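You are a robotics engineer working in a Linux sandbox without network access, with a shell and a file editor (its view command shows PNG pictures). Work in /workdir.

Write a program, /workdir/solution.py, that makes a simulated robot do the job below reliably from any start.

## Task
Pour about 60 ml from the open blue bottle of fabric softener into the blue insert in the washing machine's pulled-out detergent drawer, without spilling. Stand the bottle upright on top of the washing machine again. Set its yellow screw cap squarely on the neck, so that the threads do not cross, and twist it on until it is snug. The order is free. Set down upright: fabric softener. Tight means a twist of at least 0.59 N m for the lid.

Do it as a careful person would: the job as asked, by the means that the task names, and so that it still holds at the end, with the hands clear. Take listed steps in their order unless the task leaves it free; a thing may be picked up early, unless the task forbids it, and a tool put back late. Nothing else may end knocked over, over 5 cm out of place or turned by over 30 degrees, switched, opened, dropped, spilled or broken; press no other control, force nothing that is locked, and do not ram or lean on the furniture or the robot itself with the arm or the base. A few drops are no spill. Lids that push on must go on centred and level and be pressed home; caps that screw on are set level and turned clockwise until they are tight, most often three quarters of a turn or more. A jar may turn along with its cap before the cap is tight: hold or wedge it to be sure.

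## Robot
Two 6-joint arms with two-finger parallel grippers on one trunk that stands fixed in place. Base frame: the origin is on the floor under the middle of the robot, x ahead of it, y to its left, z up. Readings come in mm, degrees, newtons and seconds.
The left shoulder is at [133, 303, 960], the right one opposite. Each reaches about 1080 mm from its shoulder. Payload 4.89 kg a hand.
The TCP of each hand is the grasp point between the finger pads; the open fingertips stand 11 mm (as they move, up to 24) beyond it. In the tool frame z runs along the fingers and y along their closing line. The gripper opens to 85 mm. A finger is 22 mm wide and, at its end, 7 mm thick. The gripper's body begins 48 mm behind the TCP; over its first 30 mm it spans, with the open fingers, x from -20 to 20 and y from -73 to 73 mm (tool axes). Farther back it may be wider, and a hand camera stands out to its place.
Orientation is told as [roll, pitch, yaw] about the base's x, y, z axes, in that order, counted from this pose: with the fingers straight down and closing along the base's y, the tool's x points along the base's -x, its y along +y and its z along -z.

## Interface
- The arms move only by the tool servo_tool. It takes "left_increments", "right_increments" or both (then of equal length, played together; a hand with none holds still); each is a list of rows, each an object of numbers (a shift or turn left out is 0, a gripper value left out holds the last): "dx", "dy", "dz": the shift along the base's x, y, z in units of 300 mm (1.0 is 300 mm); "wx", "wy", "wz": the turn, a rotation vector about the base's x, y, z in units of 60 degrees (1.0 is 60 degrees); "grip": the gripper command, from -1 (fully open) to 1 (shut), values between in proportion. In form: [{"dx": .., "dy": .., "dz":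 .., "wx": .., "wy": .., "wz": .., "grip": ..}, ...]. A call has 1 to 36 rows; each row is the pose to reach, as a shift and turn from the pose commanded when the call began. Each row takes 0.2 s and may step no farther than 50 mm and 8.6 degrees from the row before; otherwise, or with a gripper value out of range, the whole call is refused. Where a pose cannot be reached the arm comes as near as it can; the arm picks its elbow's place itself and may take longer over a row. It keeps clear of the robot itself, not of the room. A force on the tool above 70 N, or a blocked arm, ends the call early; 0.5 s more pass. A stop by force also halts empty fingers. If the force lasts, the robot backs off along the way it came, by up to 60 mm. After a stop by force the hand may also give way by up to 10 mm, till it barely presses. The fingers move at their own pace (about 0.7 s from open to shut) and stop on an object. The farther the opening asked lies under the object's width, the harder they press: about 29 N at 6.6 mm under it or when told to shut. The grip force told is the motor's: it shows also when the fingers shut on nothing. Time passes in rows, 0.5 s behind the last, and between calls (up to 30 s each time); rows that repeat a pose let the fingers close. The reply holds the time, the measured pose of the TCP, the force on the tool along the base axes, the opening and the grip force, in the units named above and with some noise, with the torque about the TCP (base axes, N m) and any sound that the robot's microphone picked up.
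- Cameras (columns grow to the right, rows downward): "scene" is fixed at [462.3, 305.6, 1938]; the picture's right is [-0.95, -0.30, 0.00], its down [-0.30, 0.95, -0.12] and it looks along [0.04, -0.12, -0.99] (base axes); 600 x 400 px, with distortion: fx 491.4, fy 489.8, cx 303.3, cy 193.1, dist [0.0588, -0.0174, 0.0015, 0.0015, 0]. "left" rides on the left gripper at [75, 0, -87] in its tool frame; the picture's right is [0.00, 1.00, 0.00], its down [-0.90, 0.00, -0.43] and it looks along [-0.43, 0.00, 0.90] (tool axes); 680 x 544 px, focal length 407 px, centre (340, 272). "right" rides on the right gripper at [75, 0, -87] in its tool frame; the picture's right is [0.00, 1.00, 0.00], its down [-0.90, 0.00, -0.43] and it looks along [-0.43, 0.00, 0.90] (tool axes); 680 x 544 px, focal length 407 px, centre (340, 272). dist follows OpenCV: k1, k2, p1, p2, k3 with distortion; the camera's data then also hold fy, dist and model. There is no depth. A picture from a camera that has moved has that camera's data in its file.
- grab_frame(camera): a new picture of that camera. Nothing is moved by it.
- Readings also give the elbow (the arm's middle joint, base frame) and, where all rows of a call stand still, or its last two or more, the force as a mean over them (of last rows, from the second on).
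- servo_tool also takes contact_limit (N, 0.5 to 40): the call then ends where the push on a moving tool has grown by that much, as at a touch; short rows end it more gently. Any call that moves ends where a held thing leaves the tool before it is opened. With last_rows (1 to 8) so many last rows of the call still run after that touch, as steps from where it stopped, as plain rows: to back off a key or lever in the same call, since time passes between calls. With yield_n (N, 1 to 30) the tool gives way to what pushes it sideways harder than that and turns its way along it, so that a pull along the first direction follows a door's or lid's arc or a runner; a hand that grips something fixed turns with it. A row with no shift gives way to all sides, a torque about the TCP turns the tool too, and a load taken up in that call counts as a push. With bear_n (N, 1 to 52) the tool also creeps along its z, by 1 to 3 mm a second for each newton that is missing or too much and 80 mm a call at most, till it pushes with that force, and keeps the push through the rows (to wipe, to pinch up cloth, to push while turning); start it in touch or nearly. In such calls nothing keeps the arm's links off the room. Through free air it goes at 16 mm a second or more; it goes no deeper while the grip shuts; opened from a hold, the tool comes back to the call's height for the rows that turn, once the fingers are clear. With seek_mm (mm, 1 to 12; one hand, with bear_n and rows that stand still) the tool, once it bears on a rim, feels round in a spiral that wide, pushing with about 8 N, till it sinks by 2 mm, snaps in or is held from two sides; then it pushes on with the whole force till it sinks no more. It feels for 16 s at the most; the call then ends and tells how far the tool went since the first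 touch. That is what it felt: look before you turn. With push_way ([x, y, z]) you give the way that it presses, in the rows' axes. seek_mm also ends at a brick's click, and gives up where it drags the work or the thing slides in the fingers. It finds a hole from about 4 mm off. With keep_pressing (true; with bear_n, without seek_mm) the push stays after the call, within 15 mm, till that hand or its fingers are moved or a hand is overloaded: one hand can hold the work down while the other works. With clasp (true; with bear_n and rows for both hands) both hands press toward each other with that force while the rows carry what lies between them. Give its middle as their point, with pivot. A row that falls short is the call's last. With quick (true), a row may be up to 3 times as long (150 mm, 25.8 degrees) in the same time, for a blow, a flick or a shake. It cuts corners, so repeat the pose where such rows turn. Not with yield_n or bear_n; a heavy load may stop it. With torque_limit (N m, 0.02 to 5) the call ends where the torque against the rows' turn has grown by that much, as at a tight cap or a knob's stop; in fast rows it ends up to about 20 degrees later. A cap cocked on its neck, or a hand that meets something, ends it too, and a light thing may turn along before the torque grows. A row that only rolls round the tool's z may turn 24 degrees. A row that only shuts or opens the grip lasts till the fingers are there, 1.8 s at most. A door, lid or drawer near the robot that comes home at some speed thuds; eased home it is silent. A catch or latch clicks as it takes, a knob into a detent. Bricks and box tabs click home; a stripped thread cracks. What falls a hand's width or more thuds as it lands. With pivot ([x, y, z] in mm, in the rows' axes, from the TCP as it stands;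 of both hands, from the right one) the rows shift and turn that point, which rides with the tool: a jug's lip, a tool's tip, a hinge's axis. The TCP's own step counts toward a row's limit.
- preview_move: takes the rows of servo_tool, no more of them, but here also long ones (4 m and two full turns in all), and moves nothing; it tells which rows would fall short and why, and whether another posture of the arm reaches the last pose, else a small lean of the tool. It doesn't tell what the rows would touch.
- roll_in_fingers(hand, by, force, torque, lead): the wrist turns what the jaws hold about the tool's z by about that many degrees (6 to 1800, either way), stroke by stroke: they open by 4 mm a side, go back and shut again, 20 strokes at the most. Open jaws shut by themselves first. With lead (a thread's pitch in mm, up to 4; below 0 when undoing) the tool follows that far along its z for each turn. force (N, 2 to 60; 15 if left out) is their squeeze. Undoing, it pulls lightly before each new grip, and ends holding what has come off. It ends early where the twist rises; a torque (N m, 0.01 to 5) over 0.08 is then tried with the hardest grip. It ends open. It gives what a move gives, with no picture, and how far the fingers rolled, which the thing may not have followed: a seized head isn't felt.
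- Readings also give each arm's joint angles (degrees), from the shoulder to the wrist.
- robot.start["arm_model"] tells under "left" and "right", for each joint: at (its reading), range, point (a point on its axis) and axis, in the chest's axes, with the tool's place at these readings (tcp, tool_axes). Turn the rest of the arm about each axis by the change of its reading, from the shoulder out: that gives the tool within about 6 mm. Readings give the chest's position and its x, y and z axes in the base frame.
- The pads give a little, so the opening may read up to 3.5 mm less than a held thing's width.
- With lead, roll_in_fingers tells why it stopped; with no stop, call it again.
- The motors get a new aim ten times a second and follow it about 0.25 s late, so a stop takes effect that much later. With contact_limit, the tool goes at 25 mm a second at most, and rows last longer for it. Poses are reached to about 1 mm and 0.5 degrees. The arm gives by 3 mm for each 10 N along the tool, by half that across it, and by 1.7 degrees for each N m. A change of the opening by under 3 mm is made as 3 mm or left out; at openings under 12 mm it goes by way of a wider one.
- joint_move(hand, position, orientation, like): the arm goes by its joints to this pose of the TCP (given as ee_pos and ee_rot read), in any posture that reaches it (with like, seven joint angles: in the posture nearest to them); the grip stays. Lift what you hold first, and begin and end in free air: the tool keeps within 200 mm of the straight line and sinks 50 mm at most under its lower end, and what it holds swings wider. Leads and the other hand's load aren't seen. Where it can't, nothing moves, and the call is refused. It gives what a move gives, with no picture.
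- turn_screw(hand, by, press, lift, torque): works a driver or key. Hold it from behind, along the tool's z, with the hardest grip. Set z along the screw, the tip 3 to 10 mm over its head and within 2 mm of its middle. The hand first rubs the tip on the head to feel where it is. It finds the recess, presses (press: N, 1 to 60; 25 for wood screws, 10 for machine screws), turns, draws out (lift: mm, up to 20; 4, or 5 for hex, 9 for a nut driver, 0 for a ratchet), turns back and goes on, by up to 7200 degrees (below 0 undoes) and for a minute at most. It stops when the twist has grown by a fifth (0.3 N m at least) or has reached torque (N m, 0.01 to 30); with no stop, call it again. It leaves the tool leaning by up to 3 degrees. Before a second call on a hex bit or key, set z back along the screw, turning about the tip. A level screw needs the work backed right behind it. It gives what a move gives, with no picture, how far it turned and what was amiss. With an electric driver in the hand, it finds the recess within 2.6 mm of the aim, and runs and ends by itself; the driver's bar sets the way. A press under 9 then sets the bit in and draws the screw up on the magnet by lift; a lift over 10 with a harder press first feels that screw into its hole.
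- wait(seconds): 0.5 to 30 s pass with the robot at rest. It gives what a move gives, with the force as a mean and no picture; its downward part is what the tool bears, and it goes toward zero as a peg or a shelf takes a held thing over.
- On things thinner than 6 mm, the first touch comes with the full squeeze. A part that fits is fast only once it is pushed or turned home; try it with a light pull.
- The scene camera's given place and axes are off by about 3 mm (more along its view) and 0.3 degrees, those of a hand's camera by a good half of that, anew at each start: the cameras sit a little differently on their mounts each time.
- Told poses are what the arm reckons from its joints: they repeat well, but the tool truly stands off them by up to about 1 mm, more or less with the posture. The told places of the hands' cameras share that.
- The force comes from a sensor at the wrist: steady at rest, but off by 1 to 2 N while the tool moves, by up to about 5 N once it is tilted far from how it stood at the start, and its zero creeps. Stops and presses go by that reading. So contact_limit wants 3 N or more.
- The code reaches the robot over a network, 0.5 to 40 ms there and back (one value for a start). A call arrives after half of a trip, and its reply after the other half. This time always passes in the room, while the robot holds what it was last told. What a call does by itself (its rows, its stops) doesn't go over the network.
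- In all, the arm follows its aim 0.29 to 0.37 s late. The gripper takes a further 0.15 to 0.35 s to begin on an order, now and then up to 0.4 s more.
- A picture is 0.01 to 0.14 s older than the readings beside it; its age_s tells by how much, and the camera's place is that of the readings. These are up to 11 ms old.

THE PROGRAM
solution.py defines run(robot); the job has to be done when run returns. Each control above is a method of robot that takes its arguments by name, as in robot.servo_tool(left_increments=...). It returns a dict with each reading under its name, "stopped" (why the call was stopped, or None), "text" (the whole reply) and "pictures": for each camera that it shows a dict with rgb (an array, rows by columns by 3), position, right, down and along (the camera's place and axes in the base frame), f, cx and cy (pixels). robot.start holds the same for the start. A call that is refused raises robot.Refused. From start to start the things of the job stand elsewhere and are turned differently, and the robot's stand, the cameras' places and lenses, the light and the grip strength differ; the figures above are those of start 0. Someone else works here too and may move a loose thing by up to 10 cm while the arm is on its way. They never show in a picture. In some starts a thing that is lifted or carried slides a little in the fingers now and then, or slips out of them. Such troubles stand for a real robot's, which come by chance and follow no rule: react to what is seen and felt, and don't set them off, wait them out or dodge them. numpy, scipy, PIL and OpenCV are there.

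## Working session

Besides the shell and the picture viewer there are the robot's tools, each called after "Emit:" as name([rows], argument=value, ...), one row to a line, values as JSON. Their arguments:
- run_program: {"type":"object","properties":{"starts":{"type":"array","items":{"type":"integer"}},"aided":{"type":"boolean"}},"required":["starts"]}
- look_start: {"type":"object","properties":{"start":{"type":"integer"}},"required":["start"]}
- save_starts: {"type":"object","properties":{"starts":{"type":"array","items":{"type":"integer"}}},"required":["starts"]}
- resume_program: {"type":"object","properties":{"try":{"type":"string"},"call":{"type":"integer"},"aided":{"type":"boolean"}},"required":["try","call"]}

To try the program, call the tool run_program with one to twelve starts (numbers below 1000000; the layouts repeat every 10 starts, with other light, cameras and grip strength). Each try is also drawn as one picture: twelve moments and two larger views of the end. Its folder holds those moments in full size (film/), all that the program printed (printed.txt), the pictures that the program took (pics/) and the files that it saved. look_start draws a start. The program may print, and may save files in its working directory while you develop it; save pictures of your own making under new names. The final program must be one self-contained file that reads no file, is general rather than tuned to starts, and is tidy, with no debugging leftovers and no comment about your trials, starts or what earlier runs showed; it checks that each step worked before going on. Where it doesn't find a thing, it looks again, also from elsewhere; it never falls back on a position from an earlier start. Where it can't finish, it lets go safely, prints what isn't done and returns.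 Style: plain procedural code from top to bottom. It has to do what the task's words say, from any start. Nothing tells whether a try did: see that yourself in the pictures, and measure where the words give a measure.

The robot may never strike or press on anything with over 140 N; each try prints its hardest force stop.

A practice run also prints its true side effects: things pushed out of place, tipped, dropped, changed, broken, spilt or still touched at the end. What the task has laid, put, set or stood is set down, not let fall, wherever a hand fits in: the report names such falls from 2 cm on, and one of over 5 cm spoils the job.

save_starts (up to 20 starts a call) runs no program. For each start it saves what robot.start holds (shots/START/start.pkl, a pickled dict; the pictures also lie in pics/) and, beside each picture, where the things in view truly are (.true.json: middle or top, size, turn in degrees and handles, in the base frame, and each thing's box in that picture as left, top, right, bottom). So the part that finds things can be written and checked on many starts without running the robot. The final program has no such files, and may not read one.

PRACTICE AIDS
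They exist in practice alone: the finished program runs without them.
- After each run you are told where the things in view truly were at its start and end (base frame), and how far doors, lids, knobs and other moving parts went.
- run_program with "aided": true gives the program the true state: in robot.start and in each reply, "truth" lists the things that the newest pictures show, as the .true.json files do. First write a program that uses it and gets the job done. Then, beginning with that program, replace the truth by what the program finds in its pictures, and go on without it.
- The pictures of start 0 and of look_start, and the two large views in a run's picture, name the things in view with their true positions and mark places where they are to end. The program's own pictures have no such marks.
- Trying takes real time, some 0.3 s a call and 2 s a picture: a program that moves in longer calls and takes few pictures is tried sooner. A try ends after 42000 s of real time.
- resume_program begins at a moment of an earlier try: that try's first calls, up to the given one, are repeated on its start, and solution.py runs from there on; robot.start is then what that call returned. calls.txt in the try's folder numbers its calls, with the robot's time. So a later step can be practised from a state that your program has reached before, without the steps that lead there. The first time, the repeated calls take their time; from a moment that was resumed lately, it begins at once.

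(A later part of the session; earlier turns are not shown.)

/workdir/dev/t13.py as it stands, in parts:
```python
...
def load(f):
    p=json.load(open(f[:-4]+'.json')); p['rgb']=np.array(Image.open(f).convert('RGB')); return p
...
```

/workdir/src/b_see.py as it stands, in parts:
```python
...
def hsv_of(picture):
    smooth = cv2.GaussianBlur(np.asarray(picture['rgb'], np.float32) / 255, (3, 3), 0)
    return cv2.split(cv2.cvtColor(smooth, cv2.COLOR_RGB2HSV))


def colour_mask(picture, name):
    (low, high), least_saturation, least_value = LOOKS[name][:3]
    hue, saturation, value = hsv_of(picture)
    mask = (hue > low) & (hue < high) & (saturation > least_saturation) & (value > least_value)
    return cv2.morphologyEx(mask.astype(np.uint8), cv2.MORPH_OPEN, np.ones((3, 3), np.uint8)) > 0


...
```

```bash
cd /workdir; grep -l "" runs/*/log.json; for r in 013_start2 014_start2 016_start2; do echo == $r; sed -n '/^def run/,$p' runs/$r/solution.py | tail -22 | head -0; python - <<E
import json
L=json.load(open('runs/$r/log.json')); p=None
for e in L:
    if e['tilt']>80: print('%.1f %-5s tilt %.2f F %s W %.0f real %.0f'%(e['t'],e['tag'],e['tilt'],'%.0f'%(e['F'][2]/.0098) if e['F'] else '-',e['W']/.0098,e['real']-(p or e['real'])))
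    p=e['real']
E
done; cat runs/014_start2/printed.txt runs/016_start2/printed.txt
```

```text
runs/013_start2/log.json
runs/014_start2/log.json
runs/016_start2/log.json
runs/018_start5/log.json
== 013_start2
== 014_start2
99.8 roll  tilt 89.50 F - W 462 real 256
100.7 a     tilt 89.50 F -159 W 451 real 26
101.6 b     tilt 89.50 F -159 W 456 real 2
102.5 roll  tilt 90.00 F - W 466 real 65
103.4 a     tilt 90.00 F -157 W 460 real 30
104.3 b     tilt 90.00 F -157 W 460 real 3
105.2 roll  tilt 90.50 F - W 461 real 65
106.1 a     tilt 90.50 F -204 W 463 real 32
107.0 b     tilt 90.50 F -205 W 458 real 3
107.9 roll  tilt 90.90 F - W 471 real 65
108.8 a     tilt 90.90 F -206 W 459 real 124
109.7 b     tilt 90.90 F -202 W 446 real 116
110.6 roll  tilt 91.60 F - W 430 real 69
111.5 a     tilt 91.60 F -189 W 434 real 130
112.4 b     tilt 91.60 F -180 W 424 real 125
113.3 flow  tilt 91.60 F -179 W 427 real 19
114.2 flow  tilt 91.60 F -180 W 421 real 4
115.1 flow  tilt 91.60 F -177 W 423 real 3
116.0 flow  tilt 91.60 F -177 W 430 real 3
116.9 flow  tilt 91.60 F -177 W 417 real 3
117.8 flow  tilt 91.60 F -174 W 427 real 3
== 016_start2
92.1 a     tilt 89.60 F -189 W 461 real 201
93.0 b     tilt 89.60 F -186 W 465 real 3
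93.9 roll  tilt 90.10 F - W 457 real 65
94.8 a     tilt 90.10 F -161 W 457 real 30
95.7 b     tilt 90.10 F -163 W 454 real 4
96.6 roll  tilt 90.10 F - W 448 real 3
97.5 a     tilt 90.10 F -170 W 452 real 3
98.5 b     tilt 90.10 F -169 W 454 real 3
99.4 roll  tilt 90.60 F - W 444 real 74
100.3 a     tilt 90.60 F -133 W 438 real 22
101.2 b     tilt 90.60 F -135 W 450 real 4
102.1 roll  tilt 91.00 F - W 442 real 53
103.0 a     tilt 91.00 F -142 W 432 real 118
103.9 b     tilt 91.00 F -135 W 423 real 123
104.8 b     tilt 91.00 F -133 W 423 real 14
105.8 roll  tilt 91.00 F - W 432 real 4
106.7 a     tilt 91.00 F -134 W 432 real 4
107.6 b     tilt 91.00 F -135 W 432 real 4
108.5 roll  tilt 91.70 F - W 430 real 66
109.4 a     tilt 91.70 F -145 W 423 real 131
110.3 b     tilt 91.70 F -139 W 421 real 124
111.2 b     tilt 91.70 F -137 W 423 real 16
112.1 roll  tilt 91.70 F - W 421 real 4
113.0 a     tilt 91.70 F -138 W 417 real 3
114.0 b     tilt 91.70 F -140 W 417 real 3
114.9 roll  tilt 92.20 F - W 421 real 65
115.8 a     tilt 92.20 F -113 W 408 real 149
116.7 b     tilt 92.20 F -105 W 408 real 139
117.6 b     tilt 92.20 F -100 W 402 real 24
118.5 b     tilt 92.20 F -99 W 402 real 4
119.4 roll  tilt 92.20 F - W 410 real 4
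120.3 a     tilt 92.20 F -104 W 408 real 3
121.2 b     tilt 92.20 F -102 W 408 real 4
122.2 roll  tilt 92.70 F - W 401 real 73
123.1 a     tilt 92.70 F -87 W 388 real 153
124.0 b     tilt 92.70 F -76 W 373 real 130
124.9 b     tilt 92.70 F -73 W 379 real 22
125.8 roll  tilt 92.70 F - W 386 real 4
126.7 a     tilt 92.70 F -68 W 379 real 4
127.6 b     tilt 92.70 F -67 W 392 real 3
128.8 roll  tilt 93.10 F - W 386 real 57
129.8 a     tilt 93.10 F -80 W 374 real 155
130.7 b     tilt 93.10 F -74 W 351 real 155
131.6 b     tilt 93.10 F -72 W 361 real 39
132.5 roll  tilt 93.10 F - W 357 real 4
133.4 a     tilt 93.10 F -71 W 355 real 3
134.3 b     tilt 93.10 F -70 W 351 real 4
135.2 roll  tilt 93.50 F - W 359 real 62
136.1 a     tilt 93.50 F -113 W 343 real 150
137.0 b     tilt 93.50 F -105 W 337 real 146
137.9 b     tilt 93.50 F -100 W 337 real 78
138.9 b     tilt 93.50 F -100 W 337 real 4
140.2 roll  tilt 87.30 F - W 332 real 140
141.1 back  tilt 87.30 F -49 W 337 real 108
142.0 back  tilt 87.20 F -47 W 327 real 16
before W 4.498 +- 0.011 F -1.308
after W 4.122 +- 0.011 F -1.231
before W 4.483 +- 0.016 F -1.393
after W 3.240 +- 0.015 F -0.315
```

```bash
cd /workdir; ls -la --time-style=full-iso runs/026_start26 | head; cat runs/026_start26/pics/212_left.json; echo; cat runs/023_start5/pics/$(ls runs/023_start5/pics | grep left.json | tail -3 | head -1); cat dev/t13.py | head -40; cat dev/resume.py; cat dev/sub.py
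```

```text
total 1568
drwxr-xr-x  4 agent agent    4096 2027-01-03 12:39:23.439539283 +0000 .
drwxr-xr-x 34 agent agent    4096 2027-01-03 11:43:48.011398600 +0000 ..
-rw-r--r--  1 agent agent   12189 1970-01-01 00:00:00.000000000 +0000 calls.txt
drwxr-xr-x  2 agent agent    4096 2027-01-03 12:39:23.399539282 +0000 film
-rw-r--r--  1 agent agent 1455624 1970-01-01 00:00:00.000000000 +0000 film.png
drwxr-xr-x  2 agent agent   16384 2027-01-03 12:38:53.041474372 +0000 pics
-rw-r--r--  1 agent agent   18641 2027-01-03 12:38:53.067538002 +0000 printed.txt
-rw-r--r--  1 agent agent    5881 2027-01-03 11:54:36.231425941 +0000 rolls.json
-rw-r--r--  1 agent agent   71246 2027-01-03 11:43:48.021876109 +0000 solution.py
{"position": [582.7, 264.2, 1257.0], "right": [0.0006, 1.0, 0.0018], "down": [0.904, -0.0014, 0.4275], "along": [0.4275, 0.0014, -0.904], "f": 407.4, "cx": 340.0, "cy": 272.0, "age_s": 0.043}
{"position": [523.4, 275.5, 1263.8], "right": [-0.0066, 1.0, 0.0011], "down": [0.9049, 0.0056, 0.4256], "along": [0.4256, 0.0038, -0.9049], "f": 407.4, "cx": 340.0, "cy": 272.0, "age_s": 0.03}import sys,glob,json,numpy as np,cv2
from PIL import Image
G={}
src=''.join(open(f).read() for f in sorted(glob.glob('src/[a-b]_*.py')))
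src=src.replace("    return cap @ pose([0, 0, 0], turn([1, 0, 0], 180 *","    DBG.append((on_end[1],lying[1],np.median(value[end])/np.percentile(value[blob],90) if end.any() else -1))\n    return cap @ pose([0, 0, 0], turn([1, 0, 0], 180 *")
G['DBG']=DBG=[]
exec(src,G); globals().update({k:v for k,v in G.items() if not k.startswith('__')})
np.set_printoptions(precision=1,suppress=True,linewidth=200)
def load(f):
    p=json.load(open(f[:-4]+'.json')); p['rgb']=np.array(Image.open(f).convert('RGB')); return p
for pat in sys.argv[1:]:
  for f in sorted(glob.glob(pat)):
    p=load(f); DBG.clear(); s=sightings(SimpleNamespace(machine=None,things={}),p,'cap')
    s=[x for x in s if x[0]>.55]
    if s:
        sh,fr=s[0]; d=[d for d in DBG if sh in d[:2]][0]
        print(f[5:].replace('/pics','')[:-4].ljust(24),'%.2f'%sh,fr[:2,3],'tip %3.0f'%tip_of(fr),'yaw %4.0f'%yaw_of(fr[:,2:]) if 10<tip_of(fr)<170 else ' '*8,'end %.2f lying %.2f dark %.2f'%d,'dist %.0f'%np.linalg.norm(fr[:3,3]-p['position']))


import pickle
_survey = survey
def survey(w):
    if w.machine is None:
        st = pickle.load(open('/workdir/shots/%d/start.pkl' % START, 'rb'))
        robot, reply = w.robot, w.reply
        w.robot, w.reply = SimpleNamespace(start=st), st
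        _survey(w); w.pour = choose_pour(w); w.robot, w.reply = robot, reply
        w.poured, w.hold = 60., SIDE_GRIP
        tool = tool_of(w, w.pour.holder)
        w.things['bottle'] = standing(*place(tool, [[0, 0, -SIDE_GRIP[0, 3]]])[0, :2], yaw_of(tool[:, 2:]))
        raise Trouble('resumed')
    _survey(w)
def sub(f,a,b):
    f='/workdir/'+f; s=open(f).read(); assert s.count(a)>=1,(f,a); open(f,'w').write(s.replace(a,b))
def swap(f,name,new):
    import re
    f='/workdir/'+f; s=open(f).read(); a=s.index('def '+name+'('); m=re.search(r'\n\n\n(?=\S)|\n*\Z',s[a:]); open(f,'w').write(s[:a]+new.strip('\n')+s[a+m.start():])
```

```bash
cd /workdir; python - <<E
import json
for r in ('013_start2','014_start2','016_start2'):
    L=json.load(open('runs/%s/log.json'%r)); p=None; print(r)
    for e in L:
        d=e['real']-(p or e['real']); p=e['real']
        if d>8 and (r[:3]=='013' or e['tilt']<80): print('%.1f %-5s tilt %.2f real %.0f'%(e['t'],e['tag'],e['tilt'],d))
    print([ (e['tag'],round(e['tilt'])) for e in L][::12])
E
for r in runs/00[2-9]*; do echo $r; ls $r; done; ls -la --time-style=full-iso runs/00[2-9]*/printed.txt runs/00[2-9]*/solution.py; sed -n 1,60p dev/showlog.py
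```

```text
013_start2
[('start', 60), ('roll 0.50', 62), ('roll 0.50', 64), ('roll 0.50', 66), ('roll 0.25', 67), ('roll 0.25', 68), ('roll 0.25', 69), ('roll 1.00', 73), ('bob', 60), ('bob', 60), ('bob', 60), ('bob', 60), ('bob', 60), ('bob', 60)]
014_start2
119.4 roll  tilt 76.40 real 204
120.3 back  tilt 76.60 real 42
125.8 after tilt 70.00 real 9
[('before', 70), ('before', 70), ('a', 90), ('flow', 92), ('after', 70), ('after', 70)]
016_start2
145.6 after tilt 70.30 real 278
147.1 after tilt 70.30 real 9
148.6 after tilt 70.30 real 9
153.1 after tilt 70.30 real 9
154.6 after tilt 70.30 real 9
156.1 after tilt 70.30 real 9
157.6 after tilt 70.30 real 8
159.1 after tilt 70.30 real 9
160.6 after tilt 70.30 real 10
162.1 after tilt 70.30 real 8
163.6 after tilt 70.30 real 9
165.0 after tilt 70.30 real 10
166.5 after tilt 70.30 real 9
168.0 after tilt 70.30 real 9
[('before', 70), ('before', 70), ('roll', 91), ('b', 92), ('b', 92), ('roll', 93), ('after', 70), ('after', 70)]
runs/002_start1
calls.txt
film
film.png
pics
printed.txt
solution.py
runs/003_start1
calls.txt
film
film.png
pics
printed.txt
solution.py
runs/004_start1
calls.txt
film
film.png
pics
printed.txt
solution.py
runs/005_start1
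calls.txt
film
film.png
pics
printed.txt
solution.py
runs/006_start1
calls.txt
film
film.png
pics
printed.txt
solution.py
runs/007_start1
calls.txt
film
film.png
pics
printed.txt
solution.py
runs/008_start1
calls.txt
film
film.png
pics
printed.txt
solution.py
runs/009_start1
calls.txt
film
film.png
pics
printed.txt
solution.py
-rw-r--r-- 1 agent agent 40675 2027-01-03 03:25:16.420031600 +0000 runs/002_start1/printed.txt
-rw-r--r-- 1 agent agent  6763 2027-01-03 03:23:53.933250581 +0000 runs/002_start1/solution.py
-rw-r--r-- 1 agent agent  1691 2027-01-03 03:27:29.462142591 +0000 runs/003_start1/printed.txt
-rw-r--r-- 1 agent agent  7293 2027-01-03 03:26:51.830755913 +0000 runs/003_start1/solution.py
-rw-r--r-- 1 agent agent  6203 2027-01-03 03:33:29.830157791 +0000 runs/004_start1/printed.txt
-rw-r--r-- 1 agent agent  8077 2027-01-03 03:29:46.553982294 +0000 runs/004_start1/solution.py
-rw-r--r-- 1 agent agent  8328 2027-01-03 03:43:46.362183795 +0000 runs/005_start1/printed.txt
-rw-r--r-- 1 agent agent  8156 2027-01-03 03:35:25.502277019 +0000 runs/005_start1/solution.py
-rw-r--r-- 1 agent agent   874 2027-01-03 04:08:57.271208427 +0000 runs/006_start1/printed.txt
-rw-r--r-- 1 agent agent  7163 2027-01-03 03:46:00.635078461 +0000 runs/006_start1/solution.py
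-rw-r--r-- 1 agent agent  3517 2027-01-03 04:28:47.250297714 +0000 runs/007_start1/printed.txt
-rw-r--r-- 1 agent agent  7265 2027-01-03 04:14:34.784145895 +0000 runs/007_start1/solution.py
-rw-r--r-- 1 agent agent  8000 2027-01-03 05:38:18.206473638 +0000 runs/008_start1/printed.txt
-rw-r--r-- 1 agent agent  8014 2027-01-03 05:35:27.783327428 +0000 runs/008_start1/solution.py
-rw-r--r-- 1 agent agent  3987 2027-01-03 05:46:06.670493397 +0000 runs/009_start1/printed.txt
-rw-r--r-- 1 agent agent  7531 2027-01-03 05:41:52.153201581 +0000 runs/009_start1/solution.py
import json,sys,numpy as np
L=json.load(open(sys.argv[1]+'/log.json')); p=None
W0=np.mean([e['W'] for e in L if e['tag']=='before'])
for e in L:
    if e['tag'] not in ('before','after','after2','after3'):
        d='%5.1f'%((e['F'][2]-p['F'][2])/.0098) if e['F'] and p['F'] and e['tag']!='roll' else '     '
        print('%-6s t %.1f tilt %.2f q6 %.1f dF %s lost %5.1f real %.0f'%(e['tag'],e['t'],e['tilt'],e['q'][-1],d,(W0-e['W'])/.0098,e['real']-(p or e)['real']))
    p=e
```

```bash
cd /workdir; for r in runs/00[2-9]*; do echo "=== $r"; cut -c1-170 $r/printed.txt | tail -32; done
```

```text
=== runs/002_start1
right_finger_gap: 85.0
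right_grasp_force: 0.1
right_joint angles: [27.6, 39.9, 0.0, 85.2, 35.1, -37.7, 0.0]
right_elbow: [297.9, -288.0, 1286.0]
right joints allow a turn about the tool's z of: [170.0, -170.0]
chest position: [0.0, 0.2, 960.1]
chest axes: [[1.0, 0.0, 0.0], [0.0, 1.0, 0.0], [0.0, 0.0, 1.0]]
pics [] keys ['stopped', 'text', 'time_s', 'chest position', 'chest axes', 'truth', 'pictures']
[{'name': 'fabric softener', 'centre': [569.0, 220.0, 981.0], 'size': [112.0, 66.0, 263.0], 'yaw': -100.0, 'tilt': 0, 'foot_top_z': [850.0, 1113.0]}, {'name': 'detergent 
== pre
time_s: 41.4
left_ee_pos: [424.7, 414.3, 1259.2]
left_ee_rot: [0.0, 0.0, 0.0]
left_contact_force: [0.1, -0.6, 0.6]
left_torque: [0.07, 0.01, 0.0]
left_finger_gap: 85.0
left_grasp_force: 0.0
left_joint angles: [-20.6, -17.6, 0.0, 87.3, 69.7, 90.0, -20.7]
left_elbow: [-58.0, 368.0, 1365.0]
right_ee_pos: [547.3, 101.9, 961.3]
right_ee_rot: [-71.5, 90.0, -171.7]
right_contact_force: [-0.2, 1.4, 0.4]
right_torque: [-0.11, -0.04, -0.11]
right_finger_gap: 85.0
right_grasp_force: 0.1
right_joint angles: [17.8, 31.1, 0.0, 101.0, 42.0, -28.0, 0.0]
right_elbow: [267.0, -346.0, 1324.0]
right joints allow a turn about the tool's z of: [170.0, -170.0]
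chest position: [0.0, 0.1, 960.1]
chest axes: [[1.0, -0.0001, 0.0], [0.0001, 1.0, 0.0001], [0.0, -0.0001, 1.0]]
pics [] keys ['stopped', 'text', 'time_s', 'chest position', 'chest axes', 'truth', 'pictures']
[{'name': 'fabric softener', 'centre': [569.0, 220.0, 981.0], 'size': [112.0, 66.0, 263.0], 'yaw': -100.0, 'tilt': 0, 'foot_top_z': [850.0, 1113.0]}, {'name': 'detergent 
=== runs/003_start1
jm t 2.9 p [524.6, -26.5, 1151.3] F [-0.4, 1.8, 0.6] mF None T [-0.15, -0.05, -0.13] gap 85.0 0.3 q [  3.   8. 101.  20. -13.   0.] None []
a t 5.2 p [400.3, 99.7, 1099.8] F [-0.9, 1.3, 1.4] mF None T [-0.08, 0.13, -0.27] gap 85.0 0.0 q [  53.    7.  111.   28. -113.   -0.] None []
a t 6.7 p [380.7, 186.2, 1038.5] F [-0.2, 1.6, 1.1] mF None T [0.06, 0.13, -0.27] gap 85.0 0.0 q [  69.   32.   91.   46. -153.  -13.] None []
a t 8.0 p [401.8, 186.5, 1037.9] F [-0.4, 2.7, 1.1] mF None T [0.13, 0.1, -0.42] gap 85.0 0.0 q [  66.   34.  100.   81. -144.  -35.] None []
a t 10.1 p [411.0, 46.7, 1137.9] F [-1.4, 1.7, 0.9] mF None T [-0.11, 0.02, -0.36] gap 85.0 0.0 q [ 36.  -6. 115.  16. -80.   1.] None []
a t 13.1 p [569.8, -151.8, 1059.0] F [-0.4, 1.7, 0.9] mF None T [-0.19, -0.04, -0.14] gap 85.0 0.0 q [-13.  32.  96. -50.  -4. -86.] None []
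a t 14.2 p [570.3, -152.7, 1056.4] F [-0.6, 1.2, 0.7] mF None T [-0.15, -0.05, -0.15] gap 85.0 0.1 q [ -13.   35.   96.  -62.   -4. -102.] None []
a t 15.1 p [573.4, -146.6, 1056.3] F [-0.4, 0.7, 0.6] mF None T [-0.15, -0.06, -0.11] gap 85.0 0.1 q [ -12.   36.   95.  -65.   -4. -105.] None []
a t 16.0 p [572.4, -147.3, 1057.2] F [-0.4, 1.1, 0.5] mF None T [-0.13, -0.06, -0.11] gap 85.0 0.0 q [-12.  35.  95. -60.  -4. -99.] None []
l t 18.7 p [399.5, 50.1, 1250.4] F [0.3, 0.1, 0.2] mF None T [-0.02, 0.05, 0.0] gap 85.0 0.1 q [32.  1. 73. 74. 90. 32.] None []
l t 20.2 p [329.9, -30.7, 1149.5] F [-0.5, 0.6, -0.3] mF None T [-0.11, -0.08, 0.0] gap 85.0 0.1 q [44.  2. 87. 89. 90. 44.] None []
a t 23.5 p [572.5, -146.9, 1056.9] F [-1.0, 0.9, 0.5] mF None T [-0.12, -0.06, -0.21] gap 85.0 0.0 q [ -11.   16.  104.   -4.  -15. -122.] None []
=== runs/004_start1
w t 18.5 p [476.3, -30.9, 990.0] F [-0.7, 1.8, -4.0] mF [-0.68, 1.55, -3.91] T [-0.14, 0.02, -0.27] gap 61.6 30.4 q [ 10.   7. 131.  48. -42.   0.] None []
tilt t 23.2 p [556.7, -81.6, 942.6] F [-0.6, 1.7, -3.6] mF None T [-0.08, 0.23, -0.23] gap 61.6 30.2 q [ -0.  19. 125.  54. -32. -60.] None []
l t 25.9 p [329.9, 60.0, 1250.0] F [0.0, -0.3, -0.5] mF None T [0.03, 0.01, -0.01] gap 85.0 0.1 q [36. -6. 80. 74. 90. 36.] None []
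l t 27.4 p [319.8, 39.7, 1099.9] F [0.1, 0.0, 0.5] mF None T [-0.01, -0.01, -0.01] gap 85.0 0.1 q [ 39.  -7. 102.  96.  90.  39.] None []
62 30.5 [-0.61, 1.74, -3.54] [-0.09, 0.23, -0.27] [558.3, -82.1, 935.6] []
62 32.5 [-0.56, 1.74, -3.55] [-0.05, 0.21, -0.23] [558.3, -82.1, 935.6] []
64 35.6 [-0.17, 1.68, -3.56] [-0.08, 0.23, -0.17] [559.1, -82.9, 928.9] []
64 37.6 [-0.19, 1.67, -3.56] [-0.09, 0.23, -0.19] [559.1, -82.9, 928.9] []
66 40.7 [-0.87, 1.27, -3.6] [-0.06, 0.21, -0.27] [560.5, -83.5, 921.8] []
66 42.7 [-0.9, 1.25, -3.61] [-0.06, 0.21, -0.25] [560.5, -83.5, 921.8] []
68 45.8 [-0.88, 1.71, -3.29] [-0.11, 0.23, -0.24] [560.9, -84.0, 915.0] []
68 47.8 [-0.9, 1.7, -3.3] [-0.11, 0.23, -0.24] [560.9, -84.0, 915.0] []
70 50.9 [-0.77, 1.38, -3.58] [-0.09, 0.23, -0.23] [562.1, -84.4, 908.2] []
70 52.9 [-0.78, 1.38, -3.58] [-0.09, 0.23, -0.25] [562.1, -84.4, 908.2] []
72 56.0 [-0.94, 1.38, -3.85] [-0.06, 0.2, -0.21] [562.3, -84.9, 902.6] []
72 58.0 [-0.96, 1.38, -3.83] [-0.07, 0.2, -0.22] [562.3, -84.9, 902.6] []
74 61.1 [-0.79, 1.77, -3.58] [-0.1, 0.2, -0.25] [562.5, -84.9, 897.3] []
74 63.1 [-0.81, 1.76, -3.55] [-0.08, 0.18, -0.27] [562.5, -84.9, 897.3] []
76 66.3 [-0.61, 1.77, -3.45] [-0.08, 0.17, -0.22] [563.0, -85.3, 891.0] []
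76 68.3 [-0.59, 1.76, -3.47] [-0.12, 0.19, -0.2] [563.0, -85.3, 891.0] []
78 71.4 [-0.77, 1.35, -3.86] [-0.08, 0.14, -0.22] [562.8, -85.4, 885.8] []
78 73.4 [-0.76, 1.35, -3.87] [-0.06, 0.13, -0.19] [562.8, -85.4, 885.8] []
80 76.5 [-0.63, 1.72, -3.57] [-0.08, 0.13, -0.24] [563.0, -85.5, 879.9] []
80 78.5 [-0.61, 1.7, -3.57] [-0.09, 0.14, -0.2] [563.0, -85.5, 879.9] []
82 81.6 [-0.6, 1.37, -3.77] [-0.11, 0.13, -0.18] [563.4, -85.5, 880.4] []
82 83.6 [-0.6, 1.37, -3.8] [-0.12, 0.13, -0.21] [563.4, -85.5, 880.4] []
84 86.7 [-0.96, 1.62, -3.43] [-0.16, 0.15, -0.29] [563.4, -85.5, 881.2] []
84 88.7 [-0.97, 1.62, -3.45] [-0.14, 0.13, -0.24] [563.4, -85.5, 881.2] []
[{'name': 'fabric softener', 'centre': [550.0, -68.0, 884.0], 'size': [112.0, 66.0, 263.0], 'yaw': -122.0, 'tilt': 84, 'foot_top_z': [837.0, 931.0]}, {'name': 'detergent 
back t 95.0 p [476.7, -31.2, 989.7] F [-0.6, 1.2, -3.8] mF None T [-0.15, 0.02, -0.19] gap 61.6 30.1 q [  9.   7. 131.  48. -42.  -0.] None []
w t 99.5 p [476.7, -31.3, 989.8] F [-0.9, 1.2, -3.8] mF [-0.56, 1.18, -3.79] T [-0.16, 0.01, -0.23] gap 61.6 30.1 q [  9.   7. 131.  48. -41.  -0.] None []
[{'name': 'fabric softener', 'centre': [481.0, -25.0, 1011.0], 'size': [112.0, 66.0, 263.0], 'yaw': -122.0, 'tilt': 0, 'foot_top_z': [879.0, 1143.0]}, {'name': 'detergent
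=== runs/005_start1
87 77.1 [-0.63, 1.63, -3.9] [-0.11, 0.09, -0.26] [563.2, -84.9, 882.5] []
87 78.2 [-0.63, 1.62, -3.89] [-0.08, 0.07, -0.21] [563.2, -85.0, 882.5] []
87 79.2 [-0.61, 1.62, -3.94] [-0.09, 0.08, -0.22] [563.2, -85.0, 882.5] []
87 81.7 [-0.6, 1.62, -3.92] [-0.11, 0.1, -0.22] [563.2, -84.9, 882.5] []
87 84.2 [-0.6, 1.63, -3.95] [-0.09, 0.09, -0.27] [563.2, -84.9, 882.5] []
87 86.7 [-0.6, 1.63, -3.93] [-0.1, 0.09, -0.26] [563.2, -85.0, 882.5] []
88 87.6 [-0.6, 1.3, -3.7]
88 88.6 [-0.4, 1.33, -3.84] [-0.1, 0.09, -0.19] [562.4, -84.9, 882.9] []
88 89.6 [-0.38, 1.34, -3.81] [-0.1, 0.1, -0.18] [562.4, -84.9, 883.0] []
88 90.6 [-0.44, 1.35, -3.85] [-0.09, 0.09, -0.22] [562.4, -84.9, 882.9] []
88 93.1 [-0.41, 1.34, -3.83] [-0.1, 0.09, -0.2] [562.4, -84.9, 882.9] []
88 95.6 [-0.41, 1.3, -3.82] [-0.1, 0.08, -0.17] [562.4, -84.9, 883.0] []
88 98.1 [-0.42, 1.26, -3.78] [-0.09, 0.08, -0.18] [562.4, -84.9, 883.0] []
89 99.0 [-0.3, 1.5, -4.2]
89 100.0 [-0.51, 1.36, -4.13] [-0.06, 0.07, -0.2] [562.4, -84.9, 883.1] []
89 101.1 [-0.51, 1.36, -4.12] [-0.07, 0.08, -0.22] [562.4, -84.9, 883.1] []
89 102.1 [-0.5, 1.35, -4.11] [-0.07, 0.08, -0.17] [562.4, -84.9, 883.1] []
89 104.6 [-0.48, 1.35, -4.1] [-0.07, 0.09, -0.18] [562.4, -84.9, 883.1] []
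89 107.1 [-0.49, 1.36, -4.12] [-0.05, 0.06, -0.17] [562.4, -84.9, 883.1] []
89 109.6 [-0.51, 1.35, -4.1] [-0.09, 0.1, -0.21] [562.4, -84.9, 883.1] []
90 110.5 [-0.5, 1.6, -4.1]
90 111.5 [-0.43, 1.57, -4.09] [-0.08, 0.08, -0.24] [562.1, -84.0, 883.3] []
90 112.5 [-0.41, 1.55, -4.07] [-0.09, 0.08, -0.23] [562.1, -84.0, 883.2] []
90 113.5 [-0.39, 1.57, -4.12] [-0.05, 0.06, -0.21] [562.1, -84.0, 883.2] []
90 116.0 [-0.39, 1.56, -4.08] [-0.08, 0.07, -0.2] [562.1, -84.0, 883.2] []
90 118.5 [-0.41, 1.58, -4.09] [-0.05, 0.06, -0.24] [562.1, -84.0, 883.3] []
90 121.0 [-0.4, 1.56, -4.11] [-0.07, 0.07, -0.22] [562.1, -84.0, 883.2] []
[{'name': 'fabric softener', 'centre': [549.0, -66.0, 884.0], 'size': [112.0, 66.0, 263.0], 'yaw': -122.0, 'tilt': 90, 'foot_top_z': [850.0, 918.0]}, {'name': 'detergent 
l t 122.5 p [319.4, 39.9, 1149.9] F [-0.5, 0.4, 0.0] mF None T [-0.07, -0.09, -0.01] gap 85.0 0.1 q [39. -7. 96. 89. 90. 39.] None []
back t 129.2 p [476.5, -31.1, 989.7] F [-0.5, 1.0, -3.5] mF None T [-0.18, 0.04, -0.17] gap 61.6 30.6 q [  9.   7. 131.  48. -42.  -0.] None []
w t 133.8 p [476.6, -31.1, 989.7] F [-0.4, 1.0, -3.7] mF [-0.51, 1.21, -3.69] T [-0.16, 0.02, -0.16] gap 61.6 30.3 q [  9.   7. 131.  48. -42.  -0.] None []
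[{'name': 'fabric softener', 'centre': [481.0, -24.0, 1011.0], 'size': [112.0, 66.0, 263.0], 'yaw': -122.0, 'tilt': 0, 'foot_top_z': [879.0, 1142.0]}, {'name': 'detergent
=== runs/006_start1
92 121.9 [-0.6, 1.6, -3.6]
92 122.9 [-0.5, 1.45, -3.59] [-0.17, 0.01, -0.2] [561.2, -84.5, 887.7] []
92 124.0 [-0.5, 1.42, -3.33] [-0.17, 0.0, -0.22] [561.2, -84.5, 887.7] []
92 125.0 [-0.5, 1.43, -3.16] [-0.17, 0.01, -0.2] [561.2, -84.5, 887.7] []
92 126.0 [-0.49, 1.42, -2.99] [-0.15, 0.0, -0.22] [561.2, -84.5, 887.7] []
92 127.0 [-0.49, 1.43, -2.87] [-0.18, 0.02, -0.21] [561.2, -84.5, 887.8] []
92 128.0 [-0.48, 1.42, -2.76] [-0.16, 0.0, -0.24] [561.2, -84.5, 887.8] []
real 1.4903080463409424
92 129.5 [-0.5, 1.43, -2.76] [-0.16, 0.01, -0.24] [561.2, -84.5, 887.8] []
92 131.0 [-0.48, 1.41, -2.77] [-0.16, 0.0, -0.22] [561.2, -84.5, 887.8] []
92 132.5 [-0.49, 1.42, -2.78] [-0.16, 0.0, -0.22] [561.2, -84.5, 887.8] []
92 134.0 [-0.51, 1.43, -2.77] [-0.15, 0.0, -0.23] [561.2, -84.5, 887.8] []
92 135.5 [-0.53, 1.39, -2.73] [-0.17, 0.01, -0.2] [561.2, -84.5, 887.8] []
=== runs/007_start1
91.50 160.3 [-0.6, 1.3, -3.5] tilt 91.10 real 781.6
      161.3 [-0.61, 1.28, -3.26] -3.1 tilt 91.10 []
      162.3 [-0.62, 1.28, -3.06] -3.1 tilt 91.10 []
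      163.3 [-0.63, 1.31, -3.08] -3.1 tilt 91.10 []
      164.3 [-0.64, 1.29, -3.08] -3.0 tilt 91.10 []
real 793.1
91.65 165.2 [-0.3, 1.1, -3.2] tilt 91.80 real 795.4
      166.2 [-0.36, 1.09, -3.19] -3.2 tilt 91.80 []
      167.2 [-0.37, 1.08, -3.18] -3.2 tilt 91.80 []
      168.2 [-0.38, 1.11, -3.17] -3.2 tilt 91.80 []
real 803.3
91.80 169.1 [-0.1, 1.1, -3.3] tilt 91.80 real 805.5
      170.1 [-0.34, 1.11, -3.17] -3.3 tilt 91.80 []
      171.1 [-0.34, 1.12, -3.17] -3.2 tilt 91.80 []
      172.1 [-0.35, 1.09, -3.17] -3.2 tilt 91.80 []
real 813.7
91.95 173.0 [-0.5, 1.5, -3.3] tilt 91.80 real 816.0
      174.0 [-0.49, 1.46, -3.29] -3.2 tilt 91.80 []
      175.1 [-0.51, 1.48, -3.3] -3.3 tilt 91.80 []
      176.1 [-0.51, 1.46, -3.29] -3.3 tilt 91.80 []
real 824.1
92.10 177.0 [-0.4, 1.6, -3.2] tilt 91.80 real 826.2
      178.0 [-0.51, 1.45, -3.3] -3.4 tilt 91.80 []
      179.0 [-0.51, 1.49, -3.29] -3.4 tilt 91.80 []
      180.0 [-0.5, 1.47, -3.29] -3.3 tilt 91.80 []
real 834.2
92.25 180.9 [-0.8, 1.2, -3.7] tilt 92.20 real 836.4
      181.9 [-0.86, 1.22, -3.61] -3.8 tilt 92.20 []
      182.9 [-0.84, 1.22, -3.63] -3.7 tilt 92.20 []
      183.9 [-0.87, 1.24, -3.63] -3.6 tilt 92.20 []
real 844.4
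Sun Jan  3 04:28:47 2027
=== runs/008_start1
right_elbow: [310.0, -280.0, 1274.0]
chest position: [0.0, 0.2, 960.1]
chest axes: [[1.0, 0.0, 0.0], [0.0, 1.0, 0.0], [0.0, 0.0, 1.0]]
fingers rolled: 0.0
strokes: 0
stopped: the jaws are shut, and hold nothing
   truth [('fabric softener', [569.0, 220.0, 982.0], -100.0, 0), ('lid', [569.0, 220.0, 1102.0], 109.0, 0)]
time_s: 79.9
left_ee_pos: [567.2, 219.7, 1144.0]
left_ee_rot: [0.3, -0.2, 19.9]
left_contact_force: [-0.1, -0.6, 1.4]
left_mean force: [0.06, -0.61, 1.4]
left_torque: [0.09, -0.05, 0.0]
left_finger_gap: 0.0
left_grasp_force: 23.8
left_joint angles: [7.5, 4.9, 0.0, 84.7, 89.7, 90.4, 27.4]
left_elbow: [94.9, 407.9, 1383.0]
right_ee_pos: [566.8, 215.5, 934.7]
right_ee_rot: [74.8, 89.6, -25.0]
right_contact_force: [-0.4, 1.4, 1.2]
right_mean force: [-0.59, 1.37, 1.38]
right_torque: [-0.11, -0.15, -0.04]
right_finger_gap: 60.9
right_grasp_force: 29.9
right_joint angles: [27.8, 42.4, 0.0, 85.1, 37.3, -37.6, -0.6]
right_elbow: [310.0, -280.0, 1274.0]
chest position: [0.0, 0.2, 960.1]
chest axes: [[1.0, 0.0, 0.0], [0.0, 1.0, 0.0], [0.0, 0.0, 1.0]]
fingers rolled: 0.0
strokes: 0
stopped: the jaws are shut, and hold nothing
   truth [('fabric softener', [569.0, 220.0, 982.0], -100.0, 0), ('lid', [569.0, 220.0, 1102.0], 109.0, 0)]
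=== runs/009_start1
off t 49.6 p [570.9, 218.8, 1146.8] F [-0.1, 0.0, 0.1] mF None T [0.0, -0.03, 0.0] gap 49.7 30.3 q [ 7.  6. 84. 89. 90.  7.] None []
      rot [0.1, -0.1, 0.0] right F [-0.4, 0.7, 0.2] T [-0.07, -0.06, -0.14] [567.0, 215.4, 934.6]
seek t 63.6 p [570.3, 221.0, 1113.8] F [-0.6, -1.0, 1.3] mF [-0.42, -0.7, 6.98] T [0.06, -0.05, 0.0] gap 49.7 30.3 q [ 7.  6. 88. 93. 90.  7.] stopped in row 3 (left hand
      rot [-0.2, 0.8, 0.1] right F [0.0, 1.0, 2.3] T [-0.19, -0.06, -0.11] [567.2, 215.9, 934.7]
   truth [('fabric softener', [569.0, 221.0, 982.0], -100.0, 0), ('lid', [570.0, 221.0, 1102.0], -90.0, 0)]
bear t 65.5 p [570.2, 220.9, 1113.8] F [-1.5, 0.0, 7.4] mF [-1.43, -0.78, 6.93] T [0.05, -0.02, 0.01] gap 49.7 29.8 q [ 7.  6. 88. 93. 90.  7.] None []
      rot [-0.2, 0.7, 0.1] right F [0.2, 1.3, 0.6] T [-0.11, -0.05, -0.13] [567.1, 215.9, 934.7]
   truth [('fabric softener', [569.0, 221.0, 982.0], -100.0, 0), ('lid', [570.0, 221.0, 1102.0], -90.0, 0)]
turn t 67.2 p [570.6, 220.9, 1113.4] F [-1.7, -1.6, 4.8] mF None T [0.05, -0.01, 0.05] gap 49.7 30.3 q [  7.   6.  88.  93.  90. -33.] None []
      rot [-0.4, 0.7, -39.7] right F [0.3, 1.5, 0.6] T [-0.13, -0.01, -0.18] [567.3, 215.9, 934.7]
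turn t 68.9 p [569.8, 221.3, 1113.0] F [-1.7, -1.4, 2.5] mF None T [-0.22, 0.1, 0.06] gap 49.7 30.8 q [  7.   6.  88.  94.  90. -72.] None []
      rot [-0.4, 0.4, -79.7] right F [-0.3, 1.7, 0.6] T [-0.12, -0.16, -0.16] [567.1, 216.2, 934.5]
turn t 70.6 p [570.1, 220.9, 1112.6] F [-2.3, -1.9, 7.0] mF None T [-0.04, 0.5, 0.05] gap 49.7 30.2 q [   7.    6.   88.   94.   91. -112.] None []
      rot [-0.7, 0.4, -119.7] right F [0.9, 1.0, 0.3] T [-0.12, -0.12, -0.1] [567.4, 216.2, 934.5]
turn t 72.3 p [569.9, 221.9, 1112.5] F [-2.6, -1.1, 3.0] mF None T [0.13, 0.33, 0.06] gap 49.7 30.4 q [   7.    5.   89.   94.   91. -152.] None []
      rot [-0.4, 0.4, -159.7] right F [0.7, 2.3, 0.6] T [-0.18, -0.05, -0.13] [567.4, 216.4, 934.6]
   truth [('fabric softener', [569.0, 222.0, 982.0], -100.0, 0), ('lid', [570.0, 222.0, 1100.0], 110.0, 0)]
roll t 99.0 p [569.0, 219.7, 1111.9] F [0.8, -0.5, 0.9] mF [0.34, -0.34, 0.65] T [0.09, 0.1, -0.01] gap 73.8 0.2 q [  7.   5.  90.  95.  90. -25.] the twist at the wrist 
      rot [-0.2, -0.6, -32.2] right F [-0.7, -0.4, 2.0] T [-0.23, -0.13, -0.1] [567.2, 215.9, 935.0]
   truth [('fabric softener', [569.0, 220.0, 982.0], -105.0, 0), ('lid', [569.0, 220.0, 1099.0], -5.0, 0)]
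grip t 101.2 p [569.3, 219.8, 1112.1] F [-0.6, -0.8, 0.8] mF [0.08, -0.69, 0.86] T [0.13, 0.0, -0.01] gap 48.6 30.7 q [  7.   5.  89.  95.  90. -25.] None []
      rot [-0.1, -0.6, -32.2] right F [-0.8, 0.1, 3.5] T [-0.18, 0.0, -0.1] [567.2, 215.9, 935.0]
test t 102.7 p [569.2, 220.0, 1112.1] F [0.5, -0.4, 1.5] mF [0.27, -0.62, 0.97] T [0.14, 0.05, 0.12] gap 48.6 30.3 q [  7.   5.  90.  95.  90. -26.] None []
      rot [-0.1, -0.7, -32.7] right F [-1.6, 1.0, 3.6] T [-0.3, -0.11, -0.2] [567.2, 216.0, 935.0]
test t 104.2 p [569.2, 220.0, 1112.1] F [-0.1, -1.0, 1.0] mF [0.27, -0.96, 1.15] T [0.12, -0.04, 0.57] gap 48.6 30.6 q [  7.   5.  90.  95.  90. -26.] None []
      rot [-0.1, -0.7, -33.3] right F [-1.0, 1.4, 3.4] T [-0.05, 0.03, -0.63] [567.2, 216.0, 934.9]
test t 105.7 p [569.2, 220.0, 1112.0] F [0.5, -0.9, 1.3] mF [0.28, -0.91, 1.07] T [0.15, -0.08, 0.78] gap 48.6 30.8 q [  7.   5.  90.  95.  90. -27.] None []
      rot [0.0, -0.6, -33.7] right F [-2.2, 1.3, 3.1] T [-0.2, -0.12, -0.85] [567.1, 216.1, 934.9]
   truth [('fabric softener', [569.0, 221.0, 982.0], -106.0, 0), ('lid', [569.0, 221.0, 1099.0], -6.0, 0)]
```

```bash
cd /workdir; cat > dev/t14.py <<'E'
import sys,glob,json,numpy as np,cv2
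from PIL import Image
G={}
exec(''.join(open(f).read() for f in sorted(glob.glob('src/[a-b]_*.py'))),G); globals().update({k:v for k,v in G.items() if not k.startswith('__')})
def load(f):
    p=json.load(open(f[:-4]+'.json')); p['rgb']=np.array(Image.open(f).convert('RGB')); return p
rows=[]
for f in sys.argv[1:]:
    p=load(f); m=colour_mask(p,'cap'); h,s,v=hsv_of(p)
    n,l,st,c=cv2.connectedComponentsWithStats(m.astype(np.uint8)); k=1+st[1:,4].argmax(); x,y,a,b,_=st[k]; r=int(max(a,b)*.8); cx,cy=x+a//2,y+b//2
    sl=(slice(max(cy-r,0),cy+r),slice(max(cx-r,0),cx+r))
    R=lambda i:cv2.resize(np.ascontiguousarray(i[sl]),(400,400),interpolation=cv2.INTER_NEAREST)
    im=R(p['rgb']).copy()
    for mm,col in ((m,(255,0,0)),((h>33)&(h<64)&(s>.3),(0,0,255))):
        cs,_=cv2.findContours(R(mm.astype(np.uint8)),cv2.RETR_EXTERNAL,cv2.CHAIN_APPROX_NONE); cv2.drawContours(im,cs,-1,col,1)
    g=lambda z:np.dstack([R(np.clip(z*255,0,255).astype(np.uint8))]*3)
    rows.append(np.hstack([R(p['rgb']),im,g((h-20)/45),g(s)]))
Image.fromarray(np.vstack(rows)).save('dev/a.png')
E
P=runs/026_start26/pics; python dev/t14.py $P/198_left.png $P/200_left.png $P/212_left.png
```

```text
(no output)
```

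View /workdir/dev/a.png

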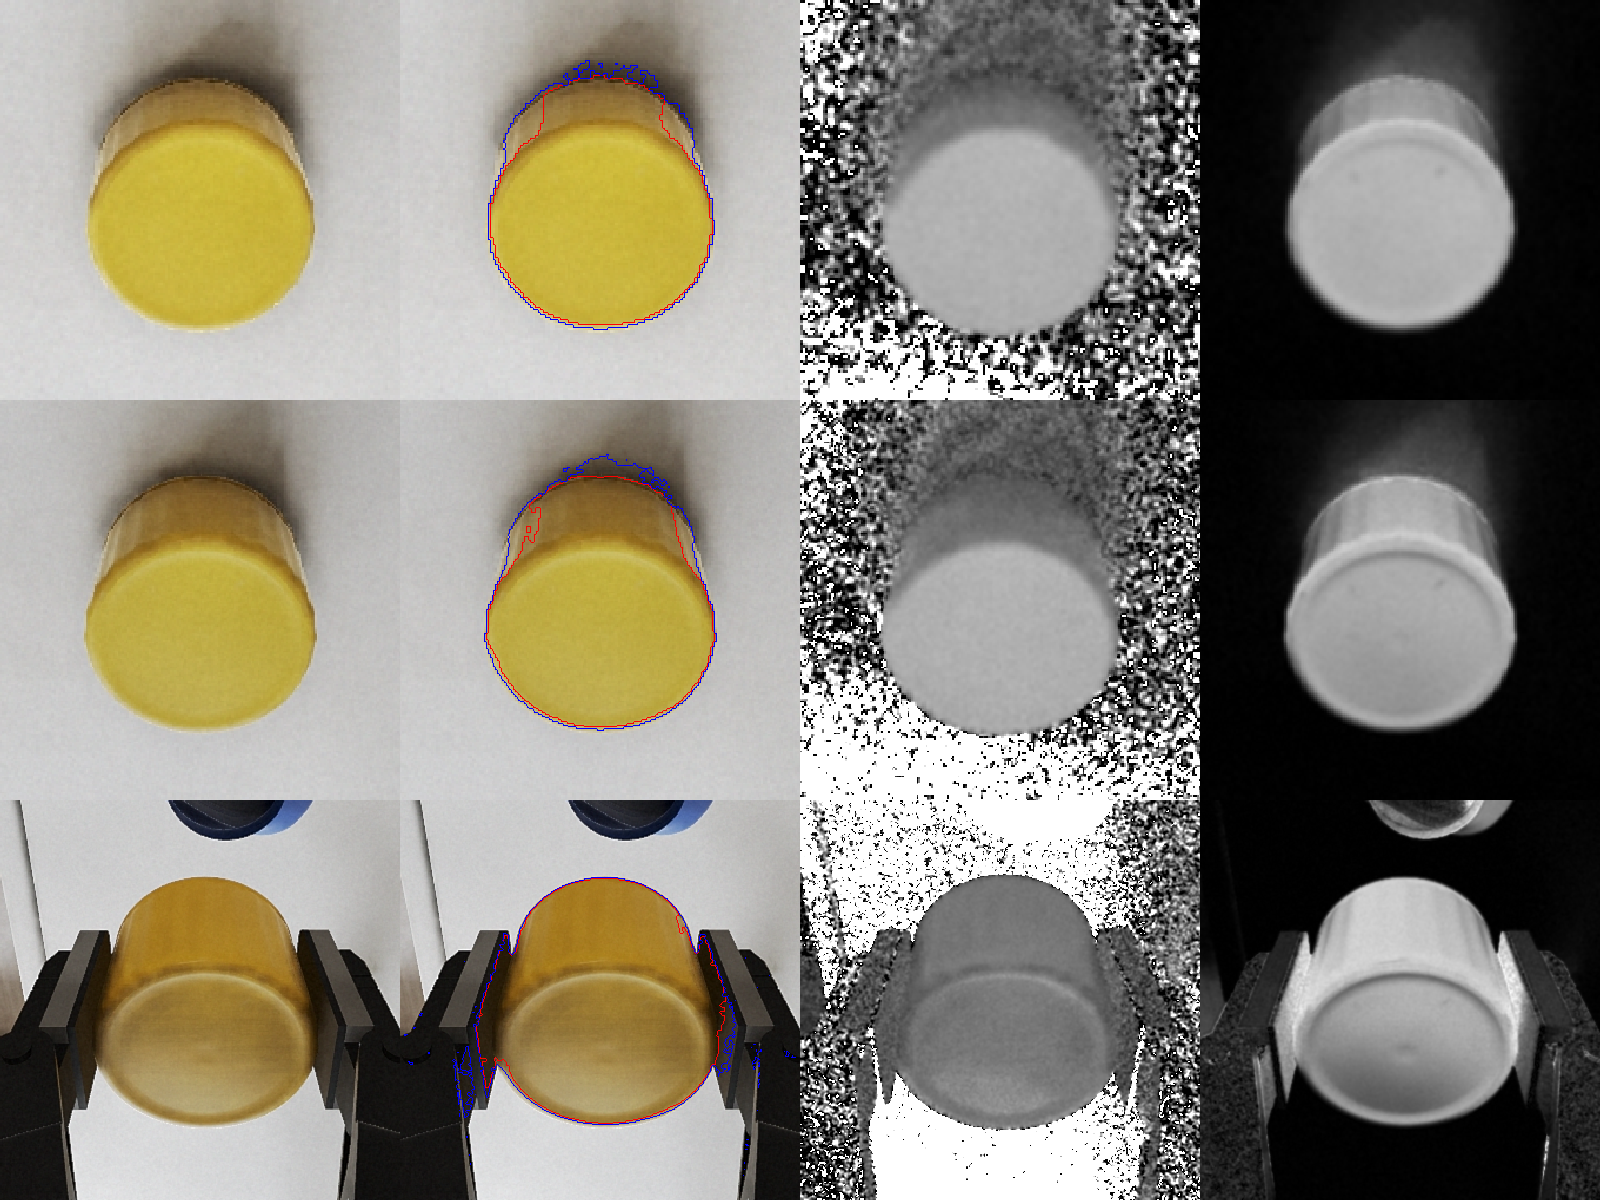

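Emit:
save_starts(starts=[26])

```text
shots/26: start.pkl, pics/000_scene.true.json, pics/000_right.true.json, pics/000_left.true.json
```

```bash
cd /workdir; cat > dev/t15.py <<'E'
import sys,glob,json,numpy as np,cv2
from PIL import Image
G={}
exec(''.join(open(f).read() for f in sorted(glob.glob('src/[a-b]_*.py'))),G); globals().update({k:v for k,v in G.items() if not k.startswith('__')})
def load(f):
    p=json.load(open(f[:-4]+'.json')); p['rgb']=np.array(Image.open(f).convert('RGB')); return p
tiles=[]
for d in sorted(glob.glob('runs/0*/pics')):
  fs=sorted(glob.glob(d+'/*[tl].png')+glob.glob(d+'/*left.png')); fs=sorted(set(fs)); got=[];last=[]
  for f in fs:
    p=load(f); m=colour_mask(p,'cap'); h,s,v=hsv_of(p)
    if m.sum()<3000: continue
    n,l,st,c=cv2.connectedComponentsWithStats(m.astype(np.uint8)); k=1+st[1:,4].argmax(); x,y,a,b,ar=st[k]; r=int(max(a,b)*.7); cx,cy=x+a//2,y+b//2
    if any(abs(np.log(ar/q))<.35 for q in last): continue
    last.append(ar)
    sl=(slice(max(cy-r,0),cy+r),slice(max(cx-r,0),cx+r))
    R=lambda i:cv2.resize(np.ascontiguousarray(i[sl]),(190,190))
    ch=s*v; top=np.percentile(ch[l==k],90)
    im=R(p['rgb']).copy()
    z=R(ch/top*((h>30)&(h<66))); col=np.zeros((190,190,3),np.uint8)
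    for t,c in ((.15,(0,0,160)),(.22,(0,160,0)),(.3,(200,0,0)),(.4,(220,220,0)),(.5,(255,255,255))): col[z>t]=c
    t=np.hstack([im,col]); cv2.putText(t,f[5:].replace('/pics','')[:-4]+' %.2f'%top,(2,12),0,.42,(255,0,255),1); tiles.append(t)
print(len(tiles))
while len(tiles)%5: tiles.append(0*tiles[0])
Image.fromarray(np.vstack([np.hstack(tiles[i:i+5]) for i in range(0,len(tiles),5)])).save('dev/a.png')
E
python dev/t15.py
```

```text
44
```

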